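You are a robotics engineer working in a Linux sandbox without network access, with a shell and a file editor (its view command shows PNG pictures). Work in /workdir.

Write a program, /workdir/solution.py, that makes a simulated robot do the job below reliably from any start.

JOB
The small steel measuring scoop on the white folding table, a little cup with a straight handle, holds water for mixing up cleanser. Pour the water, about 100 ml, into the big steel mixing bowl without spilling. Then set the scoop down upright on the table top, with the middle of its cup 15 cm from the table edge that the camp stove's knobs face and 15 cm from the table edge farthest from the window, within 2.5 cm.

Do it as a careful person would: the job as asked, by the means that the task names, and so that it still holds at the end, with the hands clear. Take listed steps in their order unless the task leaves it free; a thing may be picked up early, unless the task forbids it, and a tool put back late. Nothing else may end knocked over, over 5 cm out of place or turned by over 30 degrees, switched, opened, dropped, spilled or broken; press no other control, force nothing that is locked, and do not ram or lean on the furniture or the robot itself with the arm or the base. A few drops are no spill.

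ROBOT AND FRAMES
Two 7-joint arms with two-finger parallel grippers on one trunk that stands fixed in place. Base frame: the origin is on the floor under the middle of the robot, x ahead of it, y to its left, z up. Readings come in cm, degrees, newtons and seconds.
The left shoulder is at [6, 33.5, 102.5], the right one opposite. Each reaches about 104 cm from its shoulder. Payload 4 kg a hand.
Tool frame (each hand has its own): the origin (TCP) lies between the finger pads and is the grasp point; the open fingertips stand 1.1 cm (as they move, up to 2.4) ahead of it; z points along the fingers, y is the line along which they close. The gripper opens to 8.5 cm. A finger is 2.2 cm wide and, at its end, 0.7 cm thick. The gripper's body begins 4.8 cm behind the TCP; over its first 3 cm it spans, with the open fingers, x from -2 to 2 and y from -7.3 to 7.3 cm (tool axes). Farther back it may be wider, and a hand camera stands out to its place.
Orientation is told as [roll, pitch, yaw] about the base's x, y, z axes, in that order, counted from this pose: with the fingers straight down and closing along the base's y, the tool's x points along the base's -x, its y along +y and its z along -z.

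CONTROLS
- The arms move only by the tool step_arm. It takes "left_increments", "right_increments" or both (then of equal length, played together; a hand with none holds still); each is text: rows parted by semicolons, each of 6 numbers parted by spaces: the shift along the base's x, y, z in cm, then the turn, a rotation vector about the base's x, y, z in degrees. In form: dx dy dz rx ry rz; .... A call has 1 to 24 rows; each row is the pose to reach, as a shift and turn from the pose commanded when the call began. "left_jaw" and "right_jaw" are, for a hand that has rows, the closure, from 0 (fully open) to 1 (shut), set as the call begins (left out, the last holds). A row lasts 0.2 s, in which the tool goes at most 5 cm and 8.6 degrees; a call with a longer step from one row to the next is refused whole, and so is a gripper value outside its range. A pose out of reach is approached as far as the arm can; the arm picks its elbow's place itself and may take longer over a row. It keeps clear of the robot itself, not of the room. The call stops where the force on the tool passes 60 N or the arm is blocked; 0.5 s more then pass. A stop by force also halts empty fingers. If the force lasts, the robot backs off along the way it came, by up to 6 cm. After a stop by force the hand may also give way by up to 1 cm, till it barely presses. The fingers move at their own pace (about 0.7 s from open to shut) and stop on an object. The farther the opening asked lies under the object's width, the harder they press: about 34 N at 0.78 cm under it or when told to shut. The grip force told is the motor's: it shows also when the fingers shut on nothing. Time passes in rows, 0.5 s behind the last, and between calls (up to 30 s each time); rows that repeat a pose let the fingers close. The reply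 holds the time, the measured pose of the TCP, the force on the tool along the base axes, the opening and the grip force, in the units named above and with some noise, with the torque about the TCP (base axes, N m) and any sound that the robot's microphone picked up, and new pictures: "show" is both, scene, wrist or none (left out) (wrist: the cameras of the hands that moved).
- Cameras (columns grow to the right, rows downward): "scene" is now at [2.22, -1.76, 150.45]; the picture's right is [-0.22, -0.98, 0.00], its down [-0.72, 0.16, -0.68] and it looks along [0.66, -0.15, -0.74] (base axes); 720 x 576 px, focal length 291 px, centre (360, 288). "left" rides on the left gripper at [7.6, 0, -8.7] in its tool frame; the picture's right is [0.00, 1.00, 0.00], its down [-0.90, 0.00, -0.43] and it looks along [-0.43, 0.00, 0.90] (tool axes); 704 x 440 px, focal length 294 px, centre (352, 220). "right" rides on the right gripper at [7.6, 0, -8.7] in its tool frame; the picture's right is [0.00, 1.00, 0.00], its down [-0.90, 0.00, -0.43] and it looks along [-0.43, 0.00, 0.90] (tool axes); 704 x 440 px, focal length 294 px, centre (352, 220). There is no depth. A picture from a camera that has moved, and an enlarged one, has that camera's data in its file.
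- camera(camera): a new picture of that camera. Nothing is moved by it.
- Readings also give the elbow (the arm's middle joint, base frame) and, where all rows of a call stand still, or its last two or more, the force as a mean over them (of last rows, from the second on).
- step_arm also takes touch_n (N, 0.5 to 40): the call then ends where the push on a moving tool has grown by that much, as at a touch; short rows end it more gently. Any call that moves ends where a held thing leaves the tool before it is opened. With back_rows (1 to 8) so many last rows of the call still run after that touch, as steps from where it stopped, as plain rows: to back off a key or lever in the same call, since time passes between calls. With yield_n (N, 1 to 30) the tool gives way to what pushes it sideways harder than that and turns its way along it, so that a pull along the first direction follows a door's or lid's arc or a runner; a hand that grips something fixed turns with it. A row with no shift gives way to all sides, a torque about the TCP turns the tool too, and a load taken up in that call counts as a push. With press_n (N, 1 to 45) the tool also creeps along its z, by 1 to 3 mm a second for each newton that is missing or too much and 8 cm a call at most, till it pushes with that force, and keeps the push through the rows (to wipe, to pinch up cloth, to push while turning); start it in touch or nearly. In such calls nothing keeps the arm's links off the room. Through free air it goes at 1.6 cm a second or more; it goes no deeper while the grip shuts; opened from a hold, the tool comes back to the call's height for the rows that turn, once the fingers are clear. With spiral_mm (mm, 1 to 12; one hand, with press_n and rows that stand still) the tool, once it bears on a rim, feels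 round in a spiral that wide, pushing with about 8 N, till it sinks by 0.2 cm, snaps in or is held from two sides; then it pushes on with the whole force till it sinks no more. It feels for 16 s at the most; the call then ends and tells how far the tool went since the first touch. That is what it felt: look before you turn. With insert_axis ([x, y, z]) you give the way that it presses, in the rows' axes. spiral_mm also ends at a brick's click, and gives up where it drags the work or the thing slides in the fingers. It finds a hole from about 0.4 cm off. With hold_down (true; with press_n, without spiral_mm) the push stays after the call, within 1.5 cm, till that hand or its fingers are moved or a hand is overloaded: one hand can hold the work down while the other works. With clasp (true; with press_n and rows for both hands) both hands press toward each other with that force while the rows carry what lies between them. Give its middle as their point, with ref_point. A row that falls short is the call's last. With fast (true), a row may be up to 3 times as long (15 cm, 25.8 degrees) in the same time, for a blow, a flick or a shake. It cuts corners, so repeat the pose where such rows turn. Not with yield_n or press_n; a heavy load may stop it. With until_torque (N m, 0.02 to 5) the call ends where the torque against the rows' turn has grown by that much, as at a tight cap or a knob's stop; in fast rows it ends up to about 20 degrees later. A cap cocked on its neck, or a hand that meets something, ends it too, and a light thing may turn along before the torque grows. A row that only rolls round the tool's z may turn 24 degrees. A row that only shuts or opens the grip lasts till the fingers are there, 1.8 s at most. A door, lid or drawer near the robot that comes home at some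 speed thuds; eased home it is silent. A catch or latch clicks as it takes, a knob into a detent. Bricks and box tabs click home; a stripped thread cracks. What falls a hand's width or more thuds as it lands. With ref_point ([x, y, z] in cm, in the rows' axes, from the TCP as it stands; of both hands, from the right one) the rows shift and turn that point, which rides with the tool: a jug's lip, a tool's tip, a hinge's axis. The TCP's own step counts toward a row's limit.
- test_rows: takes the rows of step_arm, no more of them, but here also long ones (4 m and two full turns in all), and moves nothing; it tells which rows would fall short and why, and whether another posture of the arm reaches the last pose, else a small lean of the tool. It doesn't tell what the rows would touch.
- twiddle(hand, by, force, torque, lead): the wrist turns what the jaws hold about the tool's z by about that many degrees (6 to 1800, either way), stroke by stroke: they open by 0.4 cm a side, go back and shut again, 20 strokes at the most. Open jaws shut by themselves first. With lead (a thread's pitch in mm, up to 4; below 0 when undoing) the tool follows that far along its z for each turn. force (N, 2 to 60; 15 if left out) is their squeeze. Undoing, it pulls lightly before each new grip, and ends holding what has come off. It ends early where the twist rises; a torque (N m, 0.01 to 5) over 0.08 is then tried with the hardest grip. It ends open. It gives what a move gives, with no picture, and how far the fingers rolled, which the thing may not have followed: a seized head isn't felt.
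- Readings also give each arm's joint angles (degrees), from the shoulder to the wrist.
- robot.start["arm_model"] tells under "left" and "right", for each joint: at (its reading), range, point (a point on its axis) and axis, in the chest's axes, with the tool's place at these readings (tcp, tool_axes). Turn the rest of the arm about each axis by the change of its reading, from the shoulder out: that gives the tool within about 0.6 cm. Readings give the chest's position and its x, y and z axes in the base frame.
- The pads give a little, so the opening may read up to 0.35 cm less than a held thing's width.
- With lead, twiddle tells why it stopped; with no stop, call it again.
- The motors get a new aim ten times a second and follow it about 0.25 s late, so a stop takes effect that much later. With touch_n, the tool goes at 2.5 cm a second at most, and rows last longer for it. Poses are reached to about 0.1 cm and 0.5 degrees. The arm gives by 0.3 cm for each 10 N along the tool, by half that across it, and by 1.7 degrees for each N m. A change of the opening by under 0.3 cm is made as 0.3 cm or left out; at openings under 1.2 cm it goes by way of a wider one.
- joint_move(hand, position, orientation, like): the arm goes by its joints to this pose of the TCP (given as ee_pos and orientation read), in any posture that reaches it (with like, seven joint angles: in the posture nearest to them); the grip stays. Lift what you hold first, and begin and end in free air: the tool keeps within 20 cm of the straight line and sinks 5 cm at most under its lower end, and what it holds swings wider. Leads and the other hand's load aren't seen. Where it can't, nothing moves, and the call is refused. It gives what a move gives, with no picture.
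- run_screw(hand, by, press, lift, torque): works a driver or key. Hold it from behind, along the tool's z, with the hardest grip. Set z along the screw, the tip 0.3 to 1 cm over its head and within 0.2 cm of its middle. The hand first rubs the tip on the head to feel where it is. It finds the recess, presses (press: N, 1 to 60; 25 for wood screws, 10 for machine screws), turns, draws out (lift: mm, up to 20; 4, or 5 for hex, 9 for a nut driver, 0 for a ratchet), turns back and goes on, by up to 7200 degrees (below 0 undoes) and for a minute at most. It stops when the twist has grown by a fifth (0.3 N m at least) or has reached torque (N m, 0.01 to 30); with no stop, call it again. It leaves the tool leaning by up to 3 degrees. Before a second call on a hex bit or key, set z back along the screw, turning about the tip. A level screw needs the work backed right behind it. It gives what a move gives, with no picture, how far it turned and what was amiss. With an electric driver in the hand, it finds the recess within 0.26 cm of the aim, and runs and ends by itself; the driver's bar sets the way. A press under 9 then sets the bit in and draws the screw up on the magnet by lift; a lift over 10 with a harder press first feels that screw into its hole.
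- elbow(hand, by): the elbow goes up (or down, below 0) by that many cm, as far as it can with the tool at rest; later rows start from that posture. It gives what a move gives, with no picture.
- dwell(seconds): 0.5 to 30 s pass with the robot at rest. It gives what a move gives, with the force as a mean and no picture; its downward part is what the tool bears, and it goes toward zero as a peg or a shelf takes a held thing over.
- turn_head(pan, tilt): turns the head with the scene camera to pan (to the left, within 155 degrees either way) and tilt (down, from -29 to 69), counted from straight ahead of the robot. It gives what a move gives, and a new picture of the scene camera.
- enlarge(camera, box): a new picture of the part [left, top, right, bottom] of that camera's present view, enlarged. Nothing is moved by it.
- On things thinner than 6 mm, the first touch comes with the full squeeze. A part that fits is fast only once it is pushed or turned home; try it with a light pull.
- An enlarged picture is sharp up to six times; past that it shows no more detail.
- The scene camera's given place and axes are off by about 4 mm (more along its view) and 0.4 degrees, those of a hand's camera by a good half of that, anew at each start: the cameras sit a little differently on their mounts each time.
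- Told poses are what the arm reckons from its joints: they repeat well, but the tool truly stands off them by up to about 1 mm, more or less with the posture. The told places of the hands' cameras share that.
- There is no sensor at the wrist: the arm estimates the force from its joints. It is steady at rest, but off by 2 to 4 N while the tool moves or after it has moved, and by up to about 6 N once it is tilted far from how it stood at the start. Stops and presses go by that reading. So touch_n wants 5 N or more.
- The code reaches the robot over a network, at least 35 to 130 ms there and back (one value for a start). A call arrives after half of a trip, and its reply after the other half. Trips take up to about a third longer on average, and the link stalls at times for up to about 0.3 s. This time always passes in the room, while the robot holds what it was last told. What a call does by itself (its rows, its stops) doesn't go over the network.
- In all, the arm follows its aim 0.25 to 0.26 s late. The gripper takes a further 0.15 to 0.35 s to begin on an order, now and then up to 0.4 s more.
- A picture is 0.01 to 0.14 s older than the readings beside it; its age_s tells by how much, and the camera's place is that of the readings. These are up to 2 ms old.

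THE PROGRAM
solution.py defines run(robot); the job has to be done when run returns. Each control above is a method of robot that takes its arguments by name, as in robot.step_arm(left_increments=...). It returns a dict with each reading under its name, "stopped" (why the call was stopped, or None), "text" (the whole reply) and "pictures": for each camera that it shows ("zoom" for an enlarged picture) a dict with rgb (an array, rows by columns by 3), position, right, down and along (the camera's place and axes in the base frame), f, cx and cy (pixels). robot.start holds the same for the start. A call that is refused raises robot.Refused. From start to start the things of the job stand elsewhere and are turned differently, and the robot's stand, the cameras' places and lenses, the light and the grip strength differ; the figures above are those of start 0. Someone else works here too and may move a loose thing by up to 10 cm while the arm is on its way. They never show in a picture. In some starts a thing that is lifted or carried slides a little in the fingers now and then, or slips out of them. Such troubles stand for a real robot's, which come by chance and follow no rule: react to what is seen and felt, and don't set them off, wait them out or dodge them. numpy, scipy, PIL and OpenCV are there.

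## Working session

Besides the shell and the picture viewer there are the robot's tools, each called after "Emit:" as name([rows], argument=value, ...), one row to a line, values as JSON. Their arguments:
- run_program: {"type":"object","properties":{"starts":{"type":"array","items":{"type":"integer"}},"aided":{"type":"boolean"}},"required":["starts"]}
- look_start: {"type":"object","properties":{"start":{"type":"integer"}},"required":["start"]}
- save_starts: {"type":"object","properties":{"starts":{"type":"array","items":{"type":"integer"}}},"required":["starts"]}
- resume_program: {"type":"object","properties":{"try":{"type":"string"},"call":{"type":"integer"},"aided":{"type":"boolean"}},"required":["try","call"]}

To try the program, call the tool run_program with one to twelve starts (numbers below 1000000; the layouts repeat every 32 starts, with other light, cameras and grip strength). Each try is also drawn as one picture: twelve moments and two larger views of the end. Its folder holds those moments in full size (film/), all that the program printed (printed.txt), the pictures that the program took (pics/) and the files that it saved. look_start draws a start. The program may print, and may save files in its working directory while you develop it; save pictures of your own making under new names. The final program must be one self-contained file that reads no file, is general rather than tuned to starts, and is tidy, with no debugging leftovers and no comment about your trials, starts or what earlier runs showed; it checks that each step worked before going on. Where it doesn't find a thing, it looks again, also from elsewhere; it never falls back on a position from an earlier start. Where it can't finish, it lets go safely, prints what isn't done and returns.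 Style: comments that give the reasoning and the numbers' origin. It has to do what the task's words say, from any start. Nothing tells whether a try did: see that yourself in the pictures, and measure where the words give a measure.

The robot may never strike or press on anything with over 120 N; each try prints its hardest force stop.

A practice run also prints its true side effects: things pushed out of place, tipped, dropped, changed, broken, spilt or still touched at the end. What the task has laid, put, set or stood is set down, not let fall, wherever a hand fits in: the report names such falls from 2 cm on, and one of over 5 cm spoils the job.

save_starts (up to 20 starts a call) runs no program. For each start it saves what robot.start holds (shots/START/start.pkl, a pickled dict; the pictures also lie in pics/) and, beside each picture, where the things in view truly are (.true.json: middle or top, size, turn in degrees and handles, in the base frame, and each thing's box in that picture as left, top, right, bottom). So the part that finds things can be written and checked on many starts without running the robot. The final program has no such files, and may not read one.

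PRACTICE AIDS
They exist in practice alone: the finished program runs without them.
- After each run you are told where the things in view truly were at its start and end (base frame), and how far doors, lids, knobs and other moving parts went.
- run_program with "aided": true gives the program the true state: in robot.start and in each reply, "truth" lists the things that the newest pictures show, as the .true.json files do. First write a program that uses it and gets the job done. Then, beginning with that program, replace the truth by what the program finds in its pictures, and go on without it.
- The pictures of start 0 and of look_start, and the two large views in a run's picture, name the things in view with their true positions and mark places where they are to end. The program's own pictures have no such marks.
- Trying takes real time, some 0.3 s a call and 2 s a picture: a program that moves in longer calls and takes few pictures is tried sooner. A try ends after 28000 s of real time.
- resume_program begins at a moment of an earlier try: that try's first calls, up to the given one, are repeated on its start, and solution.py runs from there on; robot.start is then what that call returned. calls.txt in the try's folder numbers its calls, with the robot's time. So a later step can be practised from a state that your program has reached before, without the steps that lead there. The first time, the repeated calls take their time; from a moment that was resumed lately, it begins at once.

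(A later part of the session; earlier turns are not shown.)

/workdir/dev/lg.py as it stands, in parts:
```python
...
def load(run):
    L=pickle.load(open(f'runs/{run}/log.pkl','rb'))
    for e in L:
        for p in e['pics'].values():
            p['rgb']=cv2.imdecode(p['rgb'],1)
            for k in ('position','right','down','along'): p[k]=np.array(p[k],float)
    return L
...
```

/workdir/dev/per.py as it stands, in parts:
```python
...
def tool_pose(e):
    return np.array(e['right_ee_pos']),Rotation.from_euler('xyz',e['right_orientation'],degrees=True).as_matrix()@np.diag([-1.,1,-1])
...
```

Emit:
run_program(starts=[4,13,6,36,45,38,32,33,34,35,37,39], aided=true)

```text
start 4: the program ran to its end; ended at 93 s after 56 calls; force stops 0; side effects: measuring cup was dropped, not set down; measuring cup was let fall 10 cm into its place; picture: runs/019_start4/film.png
truly, at the start (base frame, cm): measuring cup middle [47.7, 4.8, 76.6], turned 135.0 degrees; steel mixing bowl middle [70.4, -19.7, 77.9], turned -141.0 degrees; glass pot lid middle [72.3, 30.9, 103.9], turned -97.0 degrees; left burner knob middle [64.8, 15.4, 78.8], turned to 0.0 degrees (shut 0.0, open 160.0); stock pot middle [72.4, 30.7, 92.0], turned -45.0 degrees; berry skin middle [45.6, -2.3, 74.2], turned -5.0 degrees; left wind shield middle [62.5, 47.4, 90.1], turned to 0.0 degrees (shut 90.0, open 0.0); igniter button middle [71.4, 9.2, 79.2], slid to -0.0 (shut 0.0, open 0.6); stove grate middle [79.4, 23.8, 81.4], turned -45.0 degrees
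truly, at the end (base frame, cm): measuring cup middle [65.5, -15.5, 77.0], turned 66.0 degrees; steel mixing bowl middle [70.3, -19.7, 77.9], turned -141.0 degrees; berry skin middle [45.6, -2.3, 74.2], turned -5.0 degrees; left wind shield middle [62.5, 47.4, 90.1], turned to 0.0 degrees (shut 90.0, open 0.0); igniter button middle [71.4, 9.2, 79.2], slid to -0.0 (shut 0.0, open 0.6); left burner knob middle [64.8, 15.4, 78.8], turned to 0.0 degrees (shut 0.0, open 160.0)
truly, parts that move: left burner knob turns from 0 (shut) to 160 (open) degrees: 0 at the start, 0 to 0 on the way, 0 at the end; left wind shield turns from 90 (shut) to 0 (open) degrees: 0 at the start, 0 to 0 on the way, 0 at the end; igniter button slides from 0 (shut) to 6 (open) mm: -0 at the start, -0 to -0 on the way, -0 at the end; right burner knob turns from 0 (shut) to 160 (open) degrees: 0 at the start, 0 to 0 on the way, 0 at the end; right wind shield turns from 90 (shut) to 0 (open) degrees: 0 at the start, 0 to 0 on the way, 0 at the end
Stopped: no upright scoop was found
The scoop slipped out of the fingers 1 time(s); water may have been spilt.
The scoop was emptied over the bowl, but the water could not be seen in it.
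Not done: the scoop was not seen standing on its spot.

start 13: the program ran to its end; ended at 94 s after 48 calls; force stops 0; side effects: none; picture: runs/019_start13/film.png
truly, at the start (base frame, cm): measuring cup middle [58.8, -0.4, 76.6], turned 135.0 degrees; steel mixing bowl middle [79.1, -13.8, 77.9], turned -45.0 degrees; berry skin middle [49.1, 8.3, 74.2], turned -5.0 degrees; glass pot lid middle [75.9, 41.5, 103.9], turned -97.0 degrees; left burner knob middle [68.3, 26.0, 78.8], turned to 0.0 degrees (shut 0.0, open 160.0)
truly, at the end (base frame, cm): measuring cup middle [45.6, 19.1, 76.6], turned -153.0 degrees; steel mixing bowl middle [79.1, -13.8, 77.9], turned -45.0 degrees; berry skin middle [49.1, 8.3, 74.2], turned -5.0 degrees; igniter button middle [74.9, 19.8, 79.2], slid to -0.0 (shut 0.0, open 0.6); left burner knob middle [68.3, 26.0, 78.8], turned to 0.0 degrees (shut 0.0, open 160.0)
truly, parts that move: left burner knob turns from 0 (shut) to 160 (open) degrees: 0 at the start, 0 to 0 on the way, 0 at the end; igniter button slides from 0 (shut) to 6 (open) mm: -0 at the start, -0 to -0 on the way, -0 at the end; right burner knob turns from 0 (shut) to 160 (open) degrees: 0 at the start, 0 to 0 on the way, 0 at the end; right wind shield turns from 90 (shut) to 0 (open) degrees: 0 at the start, 0 to 0 on the way, 0 at the end; left wind shield turns from 90 (shut) to 0 (open) degrees: 0 at the start, 0 to 0 on the way, 0 at the end
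The scoop stands 14.9 cm from the knobs' edge and 15.2 cm from the edge farthest from the window.
The water is in the bowl.

start 6: the program ran to its end; ended at 95 s after 49 calls; force stops 0; side effects: none; picture: runs/019_start6/film.png
truly, at the start (base frame, cm): measuring cup middle [57.8, -5.5, 76.6], turned 135.0 degrees; steel mixing bowl middle [78.1, -24.1, 77.9], turned -38.0 degrees; glass pot lid middle [75.9, 27.4, 103.9], turned -97.0 degrees; left burner knob middle [68.3, 11.9, 78.8], turned to 0.0 degrees (shut 0.0, open 160.0); stock pot middle [75.9, 27.2, 92.0], turned -45.0 degrees; left wind shield middle [66.0, 43.8, 90.1], turned to 0.0 degrees (shut 90.0, open 0.0); berry skin middle [49.1, -5.8, 74.2], turned -5.0 degrees
truly, at the end (base frame, cm): measuring cup middle [45.1, 5.5, 76.6], turned -162.0 degrees; steel mixing bowl middle [78.1, -24.1, 77.9], turned -38.0 degrees; berry skin middle [49.1, -5.8, 74.2], turned -5.0 degrees; berry skin middle [46.6, -7.0, 74.0], turned -4.0 degrees; igniter button middle [74.9, 5.7, 79.2], slid to -0.0 (shut 0.0, open 0.6); left burner knob middle [68.3, 11.9, 78.8], turned to 0.0 degrees (shut 0.0, open 160.0)
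truly, parts that move: left burner knob turns from 0 (shut) to 160 (open) degrees: 0 at the start, 0 to 0 on the way, 0 at the end; left wind shield turns from 90 (shut) to 0 (open) degrees: 0 at the start, 0 to 0 on the way, 0 at the end; igniter button slides from 0 (shut) to 6 (open) mm: -0 at the start, -0 to -0 on the way, -0 at the end; right burner knob turns from 0 (shut) to 160 (open) degrees: 0 at the start, 0 to 0 on the way, 0 at the end; right wind shield turns from 90 (shut) to 0 (open) degrees: 0 at the start, 0 to 0 on the way, 0 at the end
The scoop stands 14.9 cm from the knobs' edge and 15.0 cm from the edge farthest from the window.
The water is in the bowl.

start 36: the program ran to its end; ended at 95 s after 49 calls; force stops 0; side effects: none; picture: runs/019_start36/film.png
truly, at the start (base frame, cm): measuring cup middle [47.7, 4.8, 76.6], turned 135.0 degrees; steel mixing bowl middle [70.4, -19.7, 77.9], turned -141.0 degrees; glass pot lid middle [72.3, 30.9, 103.9], turned -97.0 degrees; berry skin middle [45.6, -2.3, 74.2], turned -5.0 degrees; left burner knob middle [64.8, 15.4, 78.8], turned to 0.0 degrees (shut 0.0, open 160.0); stock pot middle [72.4, 30.7, 92.0], turned -45.0 degrees; left wind shield middle [62.5, 47.4, 90.1], turned to 0.0 degrees (shut 90.0, open 0.0); igniter button middle [71.4, 9.2, 79.2], slid to -0.0 (shut 0.0, open 0.6); stove grate middle [79.4, 23.8, 81.4], turned -45.0 degrees
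truly, at the end (base frame, cm): measuring cup middle [44.5, 14.8, 76.6], turned 103.0 degrees; steel mixing bowl middle [70.4, -19.7, 77.9], turned -141.0 degrees; berry skin middle [45.6, -2.3, 74.2], turned -5.0 degrees; left wind shield middle [62.5, 47.4, 90.1], turned to 0.0 degrees (shut 90.0, open 0.0); igniter button middle [71.4, 9.2, 79.2], slid to -0.0 (shut 0.0, open 0.6); left burner knob middle [64.8, 15.4, 78.8], turned to 0.0 degrees (shut 0.0, open 160.0)
truly, parts that move: left burner knob turns from 0 (shut) to 160 (open) degrees: 0 at the start, 0 to 0 on the way, 0 at the end; left wind shield turns from 90 (shut) to 0 (open) degrees: 0 at the start, 0 to 0 on the way, 0 at the end; igniter button slides from 0 (shut) to 6 (open) mm: -0 at the start, -0 to -0 on the way, -0 at the end; right burner knob turns from 0 (shut) to 160 (open) degrees: 0 at the start, 0 to 0 on the way, 0 at the end; right wind shield turns from 90 (shut) to 0 (open) degrees: 0 at the start, 0 to 0 on the way, 0 at the end
The scoop stands 15.1 cm from the knobs' edge and 14.9 cm from the edge farthest from the window.
The water is in the bowl.

start 45: the program ran to its end; ended at 92 s after 49 calls; force stops 0; side effects: none; picture: runs/019_start45/film.png
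truly, at the start (base frame, cm): measuring cup middle [58.8, -0.4, 76.6], turned 135.0 degrees; steel mixing bowl middle [79.1, -13.8, 77.9], turned -45.0 degrees; berry skin middle [49.1, 8.3, 74.2], turned -5.0 degrees; left burner knob middle [68.3, 26.0, 78.8], turned to 0.0 degrees (shut 0.0, open 160.0); glass pot lid middle [75.9, 41.5, 103.9], turned -97.0 degrees; igniter button middle [74.9, 19.8, 79.2], slid to -0.0 (shut 0.0, open 0.6); stock pot middle [75.9, 41.4, 92.0], turned -45.0 degrees
truly, at the end (base frame, cm): measuring cup middle [45.5, 19.4, 76.6], turned -154.0 degrees; steel mixing bowl middle [79.1, -13.8, 77.9], turned -45.0 degrees; berry skin middle [49.1, 8.3, 74.2], turned -5.0 degrees; igniter button middle [74.9, 19.8, 79.2], slid to -0.0 (shut 0.0, open 0.6); left burner knob middle [68.3, 26.0, 78.8], turned to 0.0 degrees (shut 0.0, open 160.0)
truly, parts that move: left burner knob turns from 0 (shut) to 160 (open) degrees: 0 at the start, 0 to 0 on the way, 0 at the end; igniter button slides from 0 (shut) to 6 (open) mm: -0 at the start, -0 to -0 on the way, -0 at the end; right burner knob turns from 0 (shut) to 160 (open) degrees: 0 at the start, 0 to 0 on the way, 0 at the end; right wind shield turns from 90 (shut) to 0 (open) degrees: 0 at the start, 0 to 0 on the way, 0 at the end; left wind shield turns from 90 (shut) to 0 (open) degrees: 0 at the start, 0 to 0 on the way, 0 at the end
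The scoop stands 15.2 cm from the knobs' edge and 15.0 cm from the edge farthest from the window.
The water is in the bowl.

start 38: the program ran to its end; ended at 161 s after 93 calls; force stops 0; side effects: spilled 43 ml or g; something was spilt; picture: runs/019_start38/film.png
truly, at the start (base frame, cm): measuring cup middle [57.8, -5.5, 76.6], turned 135.0 degrees; steel mixing bowl middle [78.1, -24.1, 77.9], turned -38.0 degrees; glass pot lid middle [75.9, 27.4, 103.9], turned -97.0 degrees; left burner knob middle [68.3, 11.9, 78.8], turned to 0.0 degrees (shut 0.0, open 160.0); berry skin middle [49.1, -5.8, 74.2], turned -5.0 degrees; stock pot middle [75.9, 27.2, 92.0], turned -45.0 degrees; igniter button middle [74.9, 5.7, 79.2], slid to -0.0 (shut 0.0, open 0.6)
truly, at the end (base frame, cm): measuring cup middle [45.5, 5.6, 76.6], turned -162.0 degrees; steel mixing bowl middle [78.1, -24.1, 77.9], turned -38.0 degrees; berry skin middle [49.0, -5.8, 74.2], turned -6.0 degrees; igniter button middle [74.9, 5.7, 79.2], slid to -0.0 (shut 0.0, open 0.6); left burner knob middle [68.3, 11.9, 78.8], turned to 0.0 degrees (shut 0.0, open 160.0)
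truly, parts that move: left burner knob turns from 0 (shut) to 160 (open) degrees: 0 at the start, 0 to 0 on the way, 0 at the end; igniter button slides from 0 (shut) to 6 (open) mm: -0 at the start, -0 to -0 on the way, -0 at the end; right burner knob turns from 0 (shut) to 160 (open) degrees: 0 at the start, 0 to 0 on the way, 0 at the end; right wind shield turns from 90 (shut) to 0 (open) degrees: 0 at the start, 0 to 0 on the way, 0 at the end; left wind shield turns from 90 (shut) to 0 (open) degrees: 0 at the start, 0 to 0 on the way, 0 at the end
The scoop stands 15.1 cm from the knobs' edge and 15.2 cm from the edge farthest from the window.
The scoop slipped out of the fingers 2 time(s); water may have been spilt.
The water is in the bowl.

start 32: the program ran to its end; ended at 94 s after 49 calls; force stops 0; side effects: none; picture: runs/019_start32/film.png
truly, at the start (base frame, cm): measuring cup middle [63.3, 1.6, 76.6], turned 135.0 degrees; steel mixing bowl middle [79.1, -20.8, 77.9], turned -45.0 degrees; glass pot lid middle [75.9, 34.5, 103.9], turned -97.0 degrees; berry skin middle [49.1, 1.3, 74.2], turned -5.0 degrees; left burner knob middle [68.3, 19.0, 78.8], turned to 0.0 degrees (shut 0.0, open 160.0); stock pot middle [75.9, 34.3, 92.0], turned -45.0 degrees
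truly, at the end (base frame, cm): measuring cup middle [45.1, 12.5, 76.6], turned -157.0 degrees; steel mixing bowl middle [79.1, -20.8, 77.9], turned -45.0 degrees; berry skin middle [49.1, 1.3, 74.2], turned -5.0 degrees; igniter button middle [74.9, 12.7, 79.2], slid to -0.0 (shut 0.0, open 0.6); left burner knob middle [68.3, 19.0, 78.8], turned to 0.0 degrees (shut 0.0, open 160.0)
truly, parts that move: left burner knob turns from 0 (shut) to 160 (open) degrees: 0 at the start, 0 to 0 on the way, 0 at the end; igniter button slides from 0 (shut) to 6 (open) mm: -0 at the start, -0 to -0 on the way, -0 at the end; right burner knob turns from 0 (shut) to 160 (open) degrees: 0 at the start, 0 to 0 on the way, 0 at the end; right wind shield turns from 90 (shut) to 0 (open) degrees: 0 at the start, 0 to 0 on the way, 0 at the end; left wind shield turns from 90 (shut) to 0 (open) degrees: 0 at the start, 0 to 0 on the way, 0 at the end
The scoop stands 15.1 cm from the knobs' edge and 14.9 cm from the edge farthest from the window.
The water is in the bowl.

start 33: the program ran to its end; ended at 94 s after 48 calls; force stops 0; side effects: none; picture: runs/019_start33/film.png
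truly, at the start (base frame, cm): measuring cup middle [64.5, 10.4, 76.6], turned 135.0 degrees; steel mixing bowl middle [84.2, -19.7, 77.9], turned 49.0 degrees; glass pot lid middle [79.4, 30.9, 103.9], turned -97.0 degrees; left wind shield middle [69.6, 47.4, 90.1], turned to 0.0 degrees (shut 90.0, open 0.0)
truly, at the end (base frame, cm): measuring cup middle [52.3, 14.6, 76.6], turned 98.0 degrees; steel mixing bowl middle [84.2, -19.7, 77.9], turned 49.0 degrees; berry skin middle [52.7, -2.3, 74.2], turned -5.0 degrees; berry skin middle [50.1, -3.4, 74.0], turned -4.0 degrees; igniter button middle [78.5, 9.2, 79.2], slid to -0.0 (shut 0.0, open 0.6); left burner knob middle [71.8, 15.4, 78.8], turned to 0.0 degrees (shut 0.0, open 160.0)
truly, parts that move: left wind shield turns from 90 (shut) to 0 (open) degrees: 0 at the start, 0 to 0 on the way, 0 at the end; igniter button slides from 0 (shut) to 6 (open) mm: -0 at the start, -0 to -0 on the way, -0 at the end; right burner knob turns from 0 (shut) to 160 (open) degrees: 0 at the start, 0 to 0 on the way, 0 at the end; left burner knob turns from 0 (shut) to 160 (open) degrees: 0 at the start, 0 to 0 on the way, 0 at the end; right wind shield turns from 90 (shut) to 0 (open) degrees: 0 at the start, 0 to 0 on the way, 0 at the end; stove lid turns from 0 (shut) to 90 (open) degrees: 90 at the start, 90 to 90 on the way, 90 at the end
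The scoop stands 15.1 cm from the knobs' edge and 15.1 cm from the edge farthest from the window.
The water is in the bowl.

start 34: the program ran to its end; ended at 91 s after 48 calls; force stops 0; side effects: none; picture: runs/019_start34/film.png
truly, at the start (base frame, cm): measuring cup middle [39.4, 14.5, 76.6], turned 135.0 degrees; steel mixing bowl middle [72.1, -11.3, 77.9], turned -35.0 degrees; berry skin middle [45.6, 4.8, 74.2], turned -5.0 degrees; glass pot lid middle [72.3, 38.0, 103.9], turned -97.0 degrees; left burner knob middle [64.8, 22.5, 78.8], turned to 0.0 degrees (shut 0.0, open 160.0); stock pot middle [72.4, 37.8, 92.0], turned -45.0 degrees; igniter button middle [71.4, 16.3, 79.2], slid to -0.0 (shut 0.0, open 0.6); left wind shield middle [62.5, 54.4, 90.1], turned to 0.0 degrees (shut 90.0, open 0.0)
truly, at the end (base frame, cm): measuring cup middle [44.4, 21.8, 76.6], turned 108.0 degrees; steel mixing bowl middle [72.1, -11.3, 77.9], turned -35.0 degrees; berry skin middle [45.6, 4.8, 74.2], turned -5.0 degrees; berry skin middle [43.0, 3.6, 74.0], turned -4.0 degrees; left wind shield middle [62.5, 54.4, 90.1], turned to 0.0 degrees (shut 90.0, open 0.0); igniter button middle [71.4, 16.3, 79.2], slid to -0.0 (shut 0.0, open 0.6); left burner knob middle [64.8, 22.5, 78.8], turned to 0.0 degrees (shut 0.0, open 160.0)
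truly, parts that move: left burner knob turns from 0 (shut) to 160 (open) degrees: 0 at the start, 0 to 0 on the way, 0 at the end; igniter button slides from 0 (shut) to 6 (open) mm: -0 at the start, -0 to -0 on the way, -0 at the end; left wind shield turns from 90 (shut) to 0 (open) degrees: 0 at the start, 0 to 0 on the way, 0 at the end; right burner knob turns from 0 (shut) to 160 (open) degrees: 0 at the start, 0 to 0 on the way, 0 at the end; right wind shield turns from 90 (shut) to 0 (open) degrees: 0 at the start, 0 to 0 on the way, 0 at the end
The scoop stands 15.1 cm from the knobs' edge and 14.9 cm from the edge farthest from the window.
The water is in the bowl.

start 35: the program ran to its end; ended at 96 s after 49 calls; force stops 0; side effects: none; picture: runs/019_start35/film.png
truly, at the start (base frame, cm): measuring cup middle [51.7, 10.5, 76.6], turned 135.0 degrees; steel mixing bowl middle [79.1, -20.8, 77.9], turned -45.0 degrees; berry skin middle [49.1, 1.3, 74.2], turned -5.0 degrees; left burner knob middle [68.3, 19.0, 78.8], turned to 0.0 degrees (shut 0.0, open 160.0); glass pot lid middle [75.9, 34.5, 103.9], turned -97.0 degrees; stock pot middle [75.9, 34.3, 92.0], turned -45.0 degrees; igniter button middle [74.9, 12.7, 79.2], slid to -0.0 (shut 0.0, open 0.6); left wind shield middle [66.0, 50.9, 90.1], turned to 0.0 degrees (shut 90.0, open 0.0)
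truly, at the end (base frame, cm): measuring cup middle [48.0, 18.3, 76.6], turned 103.0 degrees; steel mixing bowl middle [79.1, -20.8, 77.9], turned -45.0 degrees; berry skin middle [49.1, 1.3, 74.2], turned -5.0 degrees; igniter button middle [74.9, 12.7, 79.2], slid to -0.0 (shut 0.0, open 0.6); left burner knob middle [68.3, 19.0, 78.8], turned to 0.0 degrees (shut 0.0, open 160.0)
truly, parts that move: left burner knob turns from 0 (shut) to 160 (open) degrees: 0 at the start, 0 to 0 on the way, 0 at the end; igniter button slides from 0 (shut) to 6 (open) mm: -0 at the start, -0 to -0 on the way, -0 at the end; left wind shield turns from 90 (shut) to 0 (open) degrees: 0 at the start, 0 to 0 on the way, 0 at the end; right burner knob turns from 0 (shut) to 160 (open) degrees: 0 at the start, 0 to 0 on the way, 0 at the end; right wind shield turns from 90 (shut) to 0 (open) degrees: 0 at the start, 0 to 0 on the way, 0 at the end
The scoop stands 15.0 cm from the knobs' edge and 14.8 cm from the edge farthest from the window.
The water is in the bowl.

start 37: the program ran to its end; ended at 92 s after 48 calls; force stops 0; side effects: none; picture: runs/019_start37/film.png
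truly, at the start (base frame, cm): measuring cup middle [42.0, 11.0, 76.6], turned 135.0 degrees; steel mixing bowl middle [71.5, -12.9, 77.9], turned -42.0 degrees; berry skin middle [49.1, 1.3, 74.2], turned -5.0 degrees; glass pot lid middle [75.9, 34.5, 103.9], turned -97.0 degrees; left burner knob middle [68.3, 19.0, 78.8], turned to 0.0 degrees (shut 0.0, open 160.0); stock pot middle [75.9, 34.3, 92.0], turned -45.0 degrees
truly, at the end (base frame, cm): measuring cup middle [47.9, 18.2, 76.6], turned 103.0 degrees; steel mixing bowl middle [71.5, -12.9, 77.9], turned -42.0 degrees; berry skin middle [49.1, 1.3, 74.2], turned -5.0 degrees; berry skin middle [46.6, 0.1, 74.0], turned -4.0 degrees; igniter button middle [74.9, 12.7, 79.2], slid to -0.0 (shut 0.0, open 0.6); left burner knob middle [68.3, 19.0, 78.8], turned to 0.0 degrees (shut 0.0, open 160.0)
truly, parts that move: left burner knob turns from 0 (shut) to 160 (open) degrees: 0 at the start, 0 to 0 on the way, 0 at the end; igniter button slides from 0 (shut) to 6 (open) mm: -0 at the start, -0 to -0 on the way, -0 at the end; right burner knob turns from 0 (shut) to 160 (open) degrees: 0 at the start, 0 to 0 on the way, 0 at the end; right wind shield turns from 90 (shut) to 0 (open) degrees: 0 at the start, 0 to 0 on the way, 0 at the end; left wind shield turns from 90 (shut) to 0 (open) degrees: 0 at the start, 0 to 0 on the way, 0 at the end
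The scoop stands 14.9 cm from the knobs' edge and 14.8 cm from the edge farthest from the window.
The water is in the bowl.

start 39: the program ran to its end; ended at 96 s after 48 calls; force stops 0; side effects: none; picture: runs/019_start39/film.png
truly, at the start (base frame, cm): measuring cup middle [53.4, -5.8, 76.6], turned 135.0 degrees; steel mixing bowl middle [75.6, -17.3, 77.9], turned -45.0 degrees; glass pot lid middle [72.3, 38.0, 103.9], turned -97.0 degrees; left burner knob middle [64.8, 22.5, 78.8], turned to 0.0 degrees (shut 0.0, open 160.0); stock pot middle [72.4, 37.8, 92.0], turned -45.0 degrees; igniter button middle [71.4, 16.3, 79.2], slid to -0.0 (shut 0.0, open 0.6); berry skin middle [45.6, 4.8, 74.2], turned -5.0 degrees; left wind shield middle [62.5, 54.4, 90.1], turned to 0.0 degrees (shut 90.0, open 0.0); stove grate middle [79.4, 30.9, 81.4], turned -45.0 degrees; camp stove middle [79.7, 30.3, 78.6], turned -45.0 degrees; right burner knob middle [77.6, 9.7, 78.8], turned to 0.0 degrees (shut 0.0, open 160.0)
truly, at the end (base frame, cm): measuring cup middle [42.2, 15.4, 76.6], turned -153.0 degrees; steel mixing bowl middle [75.6, -17.3, 77.9], turned -45.0 degrees; berry skin middle [45.6, 4.8, 74.2], turned -5.0 degrees; left wind shield middle [62.5, 54.4, 90.1], turned to 0.0 degrees (shut 90.0, open 0.0); igniter button middle [71.4, 16.3, 79.2], slid to -0.0 (shut 0.0, open 0.6); left burner knob middle [64.8, 22.5, 78.8], turned to 0.0 degrees (shut 0.0, open 160.0)
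truly, parts that move: left burner knob turns from 0 (shut) to 160 (open) degrees: 0 at the start, 0 to 0 on the way, 0 at the end; igniter button slides from 0 (shut) to 6 (open) mm: -0 at the start, -0 to -0 on the way, -0 at the end; left wind shield turns from 90 (shut) to 0 (open) degrees: 0 at the start, 0 to 0 on the way, 0 at the end; right burner knob turns from 0 (shut) to 160 (open) degrees: 0 at the start, 0 to 0 on the way, 0 at the end; right wind shield turns from 90 (shut) to 0 (open) degrees: 0 at the start, 0 to 0 on the way, 0 at the end
The scoop stands 14.9 cm from the knobs' edge and 15.2 cm from the edge farthest from the window.
The water is in the bowl.
```

```bash
cd /workdir && python3 dev/an.py 019 | cut -c1-200; python3 dev/an.py 019_start4 v | sed -n '17,42p' | cut -c1-170;  python3 dev/an.py 019_start38 v | sed -n '17,24p;36,48p' | cut -c1-170
```

```text
019_start13 t 93.7 goal err 0.2 tilt 0 slide (0.1, 2) grip (59, 155) |  14.9  15.2  The water is in the bowl. 
019_start32 t 92.7 goal err 0.4 tilt 0 slide (0.1, 1) grip (63, 154) |  15.1  14.9  The water is in the bowl. 
019_start33 t 93.5 goal err 0.3 tilt 0 slide (0.1, 3) grip (54, 55) |  15.1  15.1  The water is in the bowl. 
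019_start34 t 90.3 goal err 0.3 tilt 0 slide (0.1, 1) grip (55, 55) |  15.1  14.9  The water is in the bowl. 
019_start35 t 94.7 goal err 0.5 tilt 0 slide (0.2, 0) grip (55, 54) |  15.0  14.8  The water is in the bowl. 
019_start36 t 94.2 goal err 0.5 tilt 0 slide (0.2, -1) grip (55, 54) |  15.1  14.9  The water is in the bowl. 
019_start37 t 91.2 goal err 0.7 tilt 0 slide (0.1, 4) grip (54, 55) |  14.9  14.8  The water is in the bowl. 
019_start38 t 160.1 goal err 0.2 tilt 0 slide (12.6, 0) grip (64, 154) |  15.1  15.2  The scoop slipped out of the fingers 2 time(s); water may have been spilt. The water is in the bowl. 
     20 do_round/raise_scoop/carry STOP stopped in row 21 (right hand): the held thing left the tool; the commanded pose is now th
     43 do_round/raise_scoop/carry STOP stopped in row 15 (right hand): the held thing left the tool; the commanded pose is now th
019_start39 t 95.0 goal err 0.3 tilt 0 slide (0.1, 2) grip (64, 154) |  14.9  15.2  The water is in the bowl. 
019_start4 t 92.5 goal err 34.9 tilt 0 slide (11.1, -1) grip (54, 54) | Stopped: no upright scoop was found The scoop slipped out of the fingers 1 time(s); water may have been spilt. The scoop was emp
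     34 do_round/pour STOP stopped in row 5 (right hand): the held thing left the tool; the commanded pose is now the
019_start45 t 90.9 goal err 0.2 tilt 0 slide (0.5, 4) grip (60, 155) |  15.2  15.0  The water is in the bowl. 
019_start6 t 94.2 goal err 0.4 tilt 0 slide (0.2, 2) grip (65, 154) |  14.9  15.0  The water is in the bowl. 
16 step_a do_round/pick_up/tighten 26.3 [50.5  1.4 76.7] w 7.72 ([47.7, 4.9, 76.6], 0, 74.0) ([1.5, 0.3, -1.6], 54) 
17 camera do_round/pick_up/check_hold 26.3 [50.5  1.4 76.7] w 7.72 ([47.7, 4.9, 76.6], 0, 74.0) ([1.5, 0.3, -1.6], 54) 
18 step_a do_round/pick_up/carry 28.3 [50.5  1.4 78.2] w 7.72 ([47.6, 4.9, 78.1], 1, 75.3) ([1.6, 0.3, -1.6], 54) 
19 camera do_round/pick_up/check_hold 28.3 [50.5  1.4 78.2] w 7.72 ([47.6, 4.9, 78.1], 1, 75.3) ([1.6, 0.3, -1.6], 54) 
20 step_a do_round/raise_scoop/carry 33.7 [50.5  1.5 88.7] w 7.72 ([47.6, 5.0, 88.6], 1, 85.9) ([1.6, 0.3, -1.6], 54) 
21 camera do_round/raise_scoop/check_hold 33.7 [50.5  1.5 88.7] w 7.72 ([47.6, 5.0, 88.6], 1, 85.9) ([1.6, 0.3, -1.6], 54) 
22 step_a do_round/pour/go_over_bowl/carry 39.3 [ 61.4 -21.3  88.6] w 7.68 ([63.6, -17.2, 88.6], 1, 85.9) ([1.6, 0.3, -1.6], 54) 
23 camera do_round/pour/go_over_bowl/check_hold 39.3 [ 61.4 -21.3  88.6] w 7.68 ([63.6, -17.2, 88.6], 1, 85.9) ([1.6, 0.3, -1.6], 54) 
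24 test_r do_round/pour/plan_pour 39.3 [ 61.4 -21.3  88.6] w 7.68 ([63.6, -17.2, 88.6], 1, 85.9) ([1.7, 0.3, -1.5], 53) 
25 step_a do_round/pour 42.0 [ 64.6 -17.7  86.6] w 7.68 ([66.8, -13.6, 86.6], 1, 83.9) ([1.7, 0.3, -1.5], 53) 
26 step_a do_round/pour 47.4 [ 66.5 -15.7  88.7] w 7.68 ([70.6, -13.5, 89.0], 45, 83.3) ([1.7, 0.3, -1.5], 53) 
27 step_a do_round/pour 52.8 [ 68.5 -17.1  88.4] w 7.68 ([73.1, -17.2, 88.9], 80, 83.0) ([1.7, 0.3, -1.5], 53) 
28 step_a do_round/pour 57.0 [ 68.7 -19.2  91.6] w 7.68 ([72.9, -21.0, 92.1], 108, 86.1) ([1.7, 0.3, -1.5], 53) 
29 dwell do_round/pour 59.0 [ 68.7 -19.2  91.6] w 7.68 ([72.9, -21.0, 92.1], 108, 86.1) ([1.7, 0.3, -1.5], 53) 
30 camera do_round/pour/check_hold 59.0 [ 68.7 -19.2  91.6] w 7.68 ([72.9, -21.0, 92.1], 108, 86.1) ([1.7, 0.3, -1.5], 53) 
31 step_a do_round/pour 60.5 [ 68.6 -19.2  91.6] w 7.68 ([72.8, -21.0, 92.2], 108, 86.2) ([1.5, 0.3, -1.2], 53) 
32 step_a do_round/pour 65.9 [ 66.1 -15.8  88.6] w 7.68 ([70.0, -13.3, 88.9], 38, 83.5) ([1.5, 0.3, -1.2], 53) 
33 step_a do_round/pour 68.6 [ 64.7 -17.7  86.6] w 7.52 ([67.2, -13.5, 86.9], 2, 84.1) ([1.5, 0.3, -1.2], 53) 
34 step_a do_round/pour 70.1 [ 62.3 -20.2  88. ] w 7.44 ([65.5, -15.5, 77.0], 0, 74.4) ([1.5, 0.3, -1.2], 53) stopped in row 5 (right hand):
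35 dwell do_round/pour/ensure 71.2 [ 62.3 -20.2  88. ] w 7.44 ([65.5, -15.5, 77.0], 0, 74.4) ([1.5, 0.3, -1.2], 53) 
36 step_a do_round/pour/ensure/feel_hold/tighten 72.4 [ 62.3 -20.2  88. ] w 7.16 ([65.5, -15.5, 77.0], 0, 74.4) ([1.5, 0.3, -1.2], 53) 
37 step_a do_round/pour/ensure/feel_hold/tighten 73.5 [ 62.3 -20.2  88. ] w 6.84 ([65.5, -15.5, 77.0], 0, 74.4) ([1.5, 0.3, -1.2], 53) 
38 step_a let_go 75.1 [ 62.3 -20.2  88. ] w 8.53 ([65.5, -15.5, 77.0], 0, 74.4) ([1.5, 0.3, -1.2], 53) 
39 step_a let_go/back_out 77.9 [ 57.1 -21.3  95.3] w 8.53 ([65.5, -15.5, 77.0], 0, 74.4) None 
40 step_a survey/go_overlook 79.1 [ 57.2 -21.3  99. ] w 8.53 ([65.5, -15.5, 77.0], 0, 74.4) None 
41 joint_ survey/go_overlook 82.9 [ 47.9  -9.2 110.9] w 8.53 ([65.5, -15.5, 77.0], 0, 74.4) None 
16 step_a do_round/pick_up/tighten 28.8 [60.5 -8.3 76.6] w 7.77 ([57.8, -5.5, 76.6], 0, 74.0) ([1.3, -0.2, -2.1], 64) 
17 camera do_round/pick_up/check_hold 28.8 [60.5 -8.3 76.6] w 7.77 ([57.8, -5.5, 76.6], 0, 74.0) ([1.3, -0.2, -2.1], 64) 
18 step_a do_round/pick_up/carry 30.9 [60.6 -8.3 78.2] w 7.77 ([57.8, -5.6, 78.1], 1, 75.5) ([1.2, -0.2, -2.0], 64) 
19 camera do_round/pick_up/check_hold 30.9 [60.6 -8.3 78.2] w 7.77 ([57.8, -5.6, 78.1], 1, 75.5) ([1.2, -0.2, -2.0], 64) 
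20 step_a do_round/raise_scoop/carry 36.0 [60.6 -8.3 88.5] w 7.37 ([58.0, -7.6, 76.7], 2, 73.7) ([1.2, -0.2, -2.0], 64) stopped in row 21 (right hand)
21 dwell do_round/raise_scoop/carry/ensure 37.1 [60.6 -8.3 88.5] w 7.37 ([55.9, -9.6, 76.6], 0, 74.0) ([1.2, -0.2, -2.0], 64) 
22 step_a do_round/raise_scoop/carry/ensure/feel_hold/tighten 38.3 [60.6 -8.3 88.5] w 7.04 ([55.9, -9.6, 76.6], 0, 74.0) ([1.2, -0.2, -2.0], 64) 
23 step_a do_round/raise_scoop/carry/ensure/feel_hold/tighten 39.5 [60.6 -8.3 88.5] w 6.75 ([55.9, -9.6, 76.6], 0, 74.0) ([1.2, -0.2, -2.0], 64) 
35 camera do_round/pick_up/slide_in 57.1 [ 57.6 -11.   81.7] w 8.51 ([55.9, -9.6, 76.6], 0, 74.0) None 
36 step_a do_round/pick_up/slide_in 58.6 [ 57.5 -10.9  81.7] w 8.51 ([55.9, -9.6, 76.6], 0, 74.0) None 
37 step_a do_round/pick_up/slide_in 62.0 [ 59.7 -10.5  76.7] w 8.51 ([55.9, -9.6, 76.6], 0, 74.0) None 
38 camera do_round/pick_up/slide_in 62.0 [ 59.7 -10.5  76.7] w 8.51 ([55.9, -9.6, 76.6], 0, 74.0) None 
39 step_a do_round/pick_up/tighten 64.1 [ 59.7 -10.5  76.7] w 7.81 ([55.9, -9.5, 76.6], 0, 74.0) ([1.3, -0.2, -1.8], 64) 
40 camera do_round/pick_up/check_hold 64.1 [ 59.7 -10.5  76.7] w 7.81 ([55.9, -9.5, 76.6], 0, 74.0) ([1.3, -0.2, -1.8], 64) 
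41 step_a do_round/pick_up/carry 66.2 [ 59.8 -10.4  78.2] w 7.77 ([56.0, -9.5, 78.0], 1, 75.3) ([1.2, -0.2, -1.8], 64) 
42 camera do_round/pick_up/check_hold 66.2 [ 59.8 -10.4  78.2] w 7.77 ([56.0, -9.5, 78.0], 1, 75.3) ([1.2, -0.2, -1.8], 64) 
43 step_a do_round/raise_scoop/carry 70.0 [ 59.8 -10.4  86.2] w 7.33 ([57.2, -12.1, 77.0], 6, 73.8) ([1.2, -0.2, -1.8], 64) stopped in row 15 (right hand)
44 dwell do_round/raise_scoop/carry/ensure 71.1 [ 59.8 -10.5  86.2] w 7.33 ([57.3, -11.5, 76.6], 0, 74.0) ([1.2, -0.2, -1.8], 64) 
45 step_a do_round/raise_scoop/carry/ensure/feel_hold/tighten 72.3 [ 59.8 -10.5  86.2] w 7.0 ([57.3, -11.5, 76.6], 0, 74.0) ([1.2, -0.2, -1.8], 64) 
46 step_a let_go 74.0 [ 59.8 -10.5  86.2] w 8.51 ([57.3, -11.5, 76.6], 0, 74.0) ([1.2, -0.2, -1.8], 64) 
47 step_a let_go/back_out 76.8 [ 55.9 -11.2  94.3] w 8.51 ([57.3, -11.5, 76.6], 0, 74.0) None 
```

```bash
cd /workdir && python3 - <<'E'
import sys,glob,pickle,numpy as np; sys.path.insert(0,'dev')
from per import tool_pose
for r in sorted(glob.glob('runs/019*')):
    L=pickle.load(open(r+'/log.pkl','rb')); 
    f=[(e['right_gripper_width'],e['right_grasp_force']) for e in L if e.get('right_gripper_width') and 7.45<e['right_gripper_width']<8.2]
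    print(r[5:],'w',min(a for a,b in f),max(a for a,b in f),'F',min(b for a,b in f),max(b for a,b in f),'jaw',[round(8.5*(1-e['kw']['right_jaw']),1) for e in L if 'right_jaw' in e['kw']])
L=pickle.load(open('runs/019_start4/log.pkl','rb'))
for e in L[16:36]:
    if e.get('right_ee_pos'):
        p,R=tool_pose(e); c=e['T']['measuring cup']
        print(e['t'],e['right_gripper_width'],e['right_grasp_force'],np.round(R.T@(np.array(c['centre'])-p),1),np.round(R.T@(np.array(c['handles'][0])-p),1),e['right_force'])
E
```

```text
019_start13 w 7.75 7.75 F 17.3 18.9 jaw [7.4, 8.5]
019_start32 w 7.75 7.79 F 16.5 19.3 jaw [7.4, 8.5]
019_start33 w 7.71 7.77 F 16.7 19.1 jaw [7.4, 8.5]
019_start34 w 7.68 7.68 F 16.5 18.1 jaw [7.4, 8.5]
019_start35 w 7.72 7.72 F 17.3 19.2 jaw [7.4, 8.5]
019_start36 w 7.71 7.71 F 16.2 18.1 jaw [7.4, 8.5]
019_start37 w 7.72 7.75 F 17.3 18.9 jaw [7.4, 8.5]
019_start38 w 7.68 7.81 F 16.5 18.2 jaw [7.4, 7.1, 6.8, 8.5, 7.4, 7.1, 8.5, 7.4, 8.5]
019_start39 w 7.74 7.81 F 17.4 19.0 jaw [7.4, 8.5]
019_start4 w 7.52 7.72 F 14.1 20.8 jaw [7.4, 7.1, 6.8, 8.5]
019_start45 w 7.68 7.76 F 16.3 20.1 jaw [7.4, 8.5]
019_start6 w 7.72 7.8 F 6.1 20.9 jaw [7.4, 7.1, 8.5]
26.3 7.72 20.8 [ 2.3 -3.4  1.8] [ 6.  -7.4  1.3] [-0.4, -0.6, 1.5]
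28.3 7.72 20.5 [ 2.3 -3.5  1.8] [ 6.  -7.4  1.4] [-1.2, -0.7, -1.3]
33.7 7.72 20.3 [ 2.3 -3.5  1.8] [ 6.  -7.4  1.3] [-0.5, -0.4, -2.8]
39.3 7.68 19.3 [ 2.4 -3.5  1.8] [ 6.  -7.6  1.5] [0.0, 0.6, -1.2]
42.0 7.68 19.6 [ 2.4 -3.5  1.8] [ 5.9 -7.6  1.5] [-0.6, -0.1, -1.1]
47.4 7.68 19.4 [ 2.3 -3.6  1.8] [ 5.8 -7.7  1.5] [0.0, -0.6, -2.3]
52.8 7.68 18.4 [ 2.2 -3.7  1.8] [ 5.8 -7.7  1.5] [0.3, -1.2, -0.9]
57.0 7.68 18.6 [ 2.2 -3.6  1.9] [ 5.7 -7.8  1.5] [0.3, 1.3, 1.1]
59.0 7.68 18.2 [ 2.2 -3.6  1.8] [ 5.7 -7.7  1.5] [0.2, 1.2, 1.1]
60.5 7.68 18.6 [ 2.2 -3.6  1.8] [ 5.7 -7.7  1.5] [0.0, 0.7, 1.2]
65.9 7.68 18.9 [ 2.4 -3.6  1.8] [ 5.9 -7.7  1.4] [0.9, -0.8, -0.7]
68.6 7.52 14.1 [ 2.8 -3.6  1.8] [ 6.3 -7.7  1.5] [0.5, 0.0, 0.2]
70.1 7.44 0.1 [-3.3 -4.  11.3] [ 0.5 -7.9 11.1] [-0.9, 0.3, -0.2]
71.2 7.44 0.0 [-3.3 -4.  11.3] [ 0.5 -8.  11.1] [-1.2, -0.1, -0.4]
```

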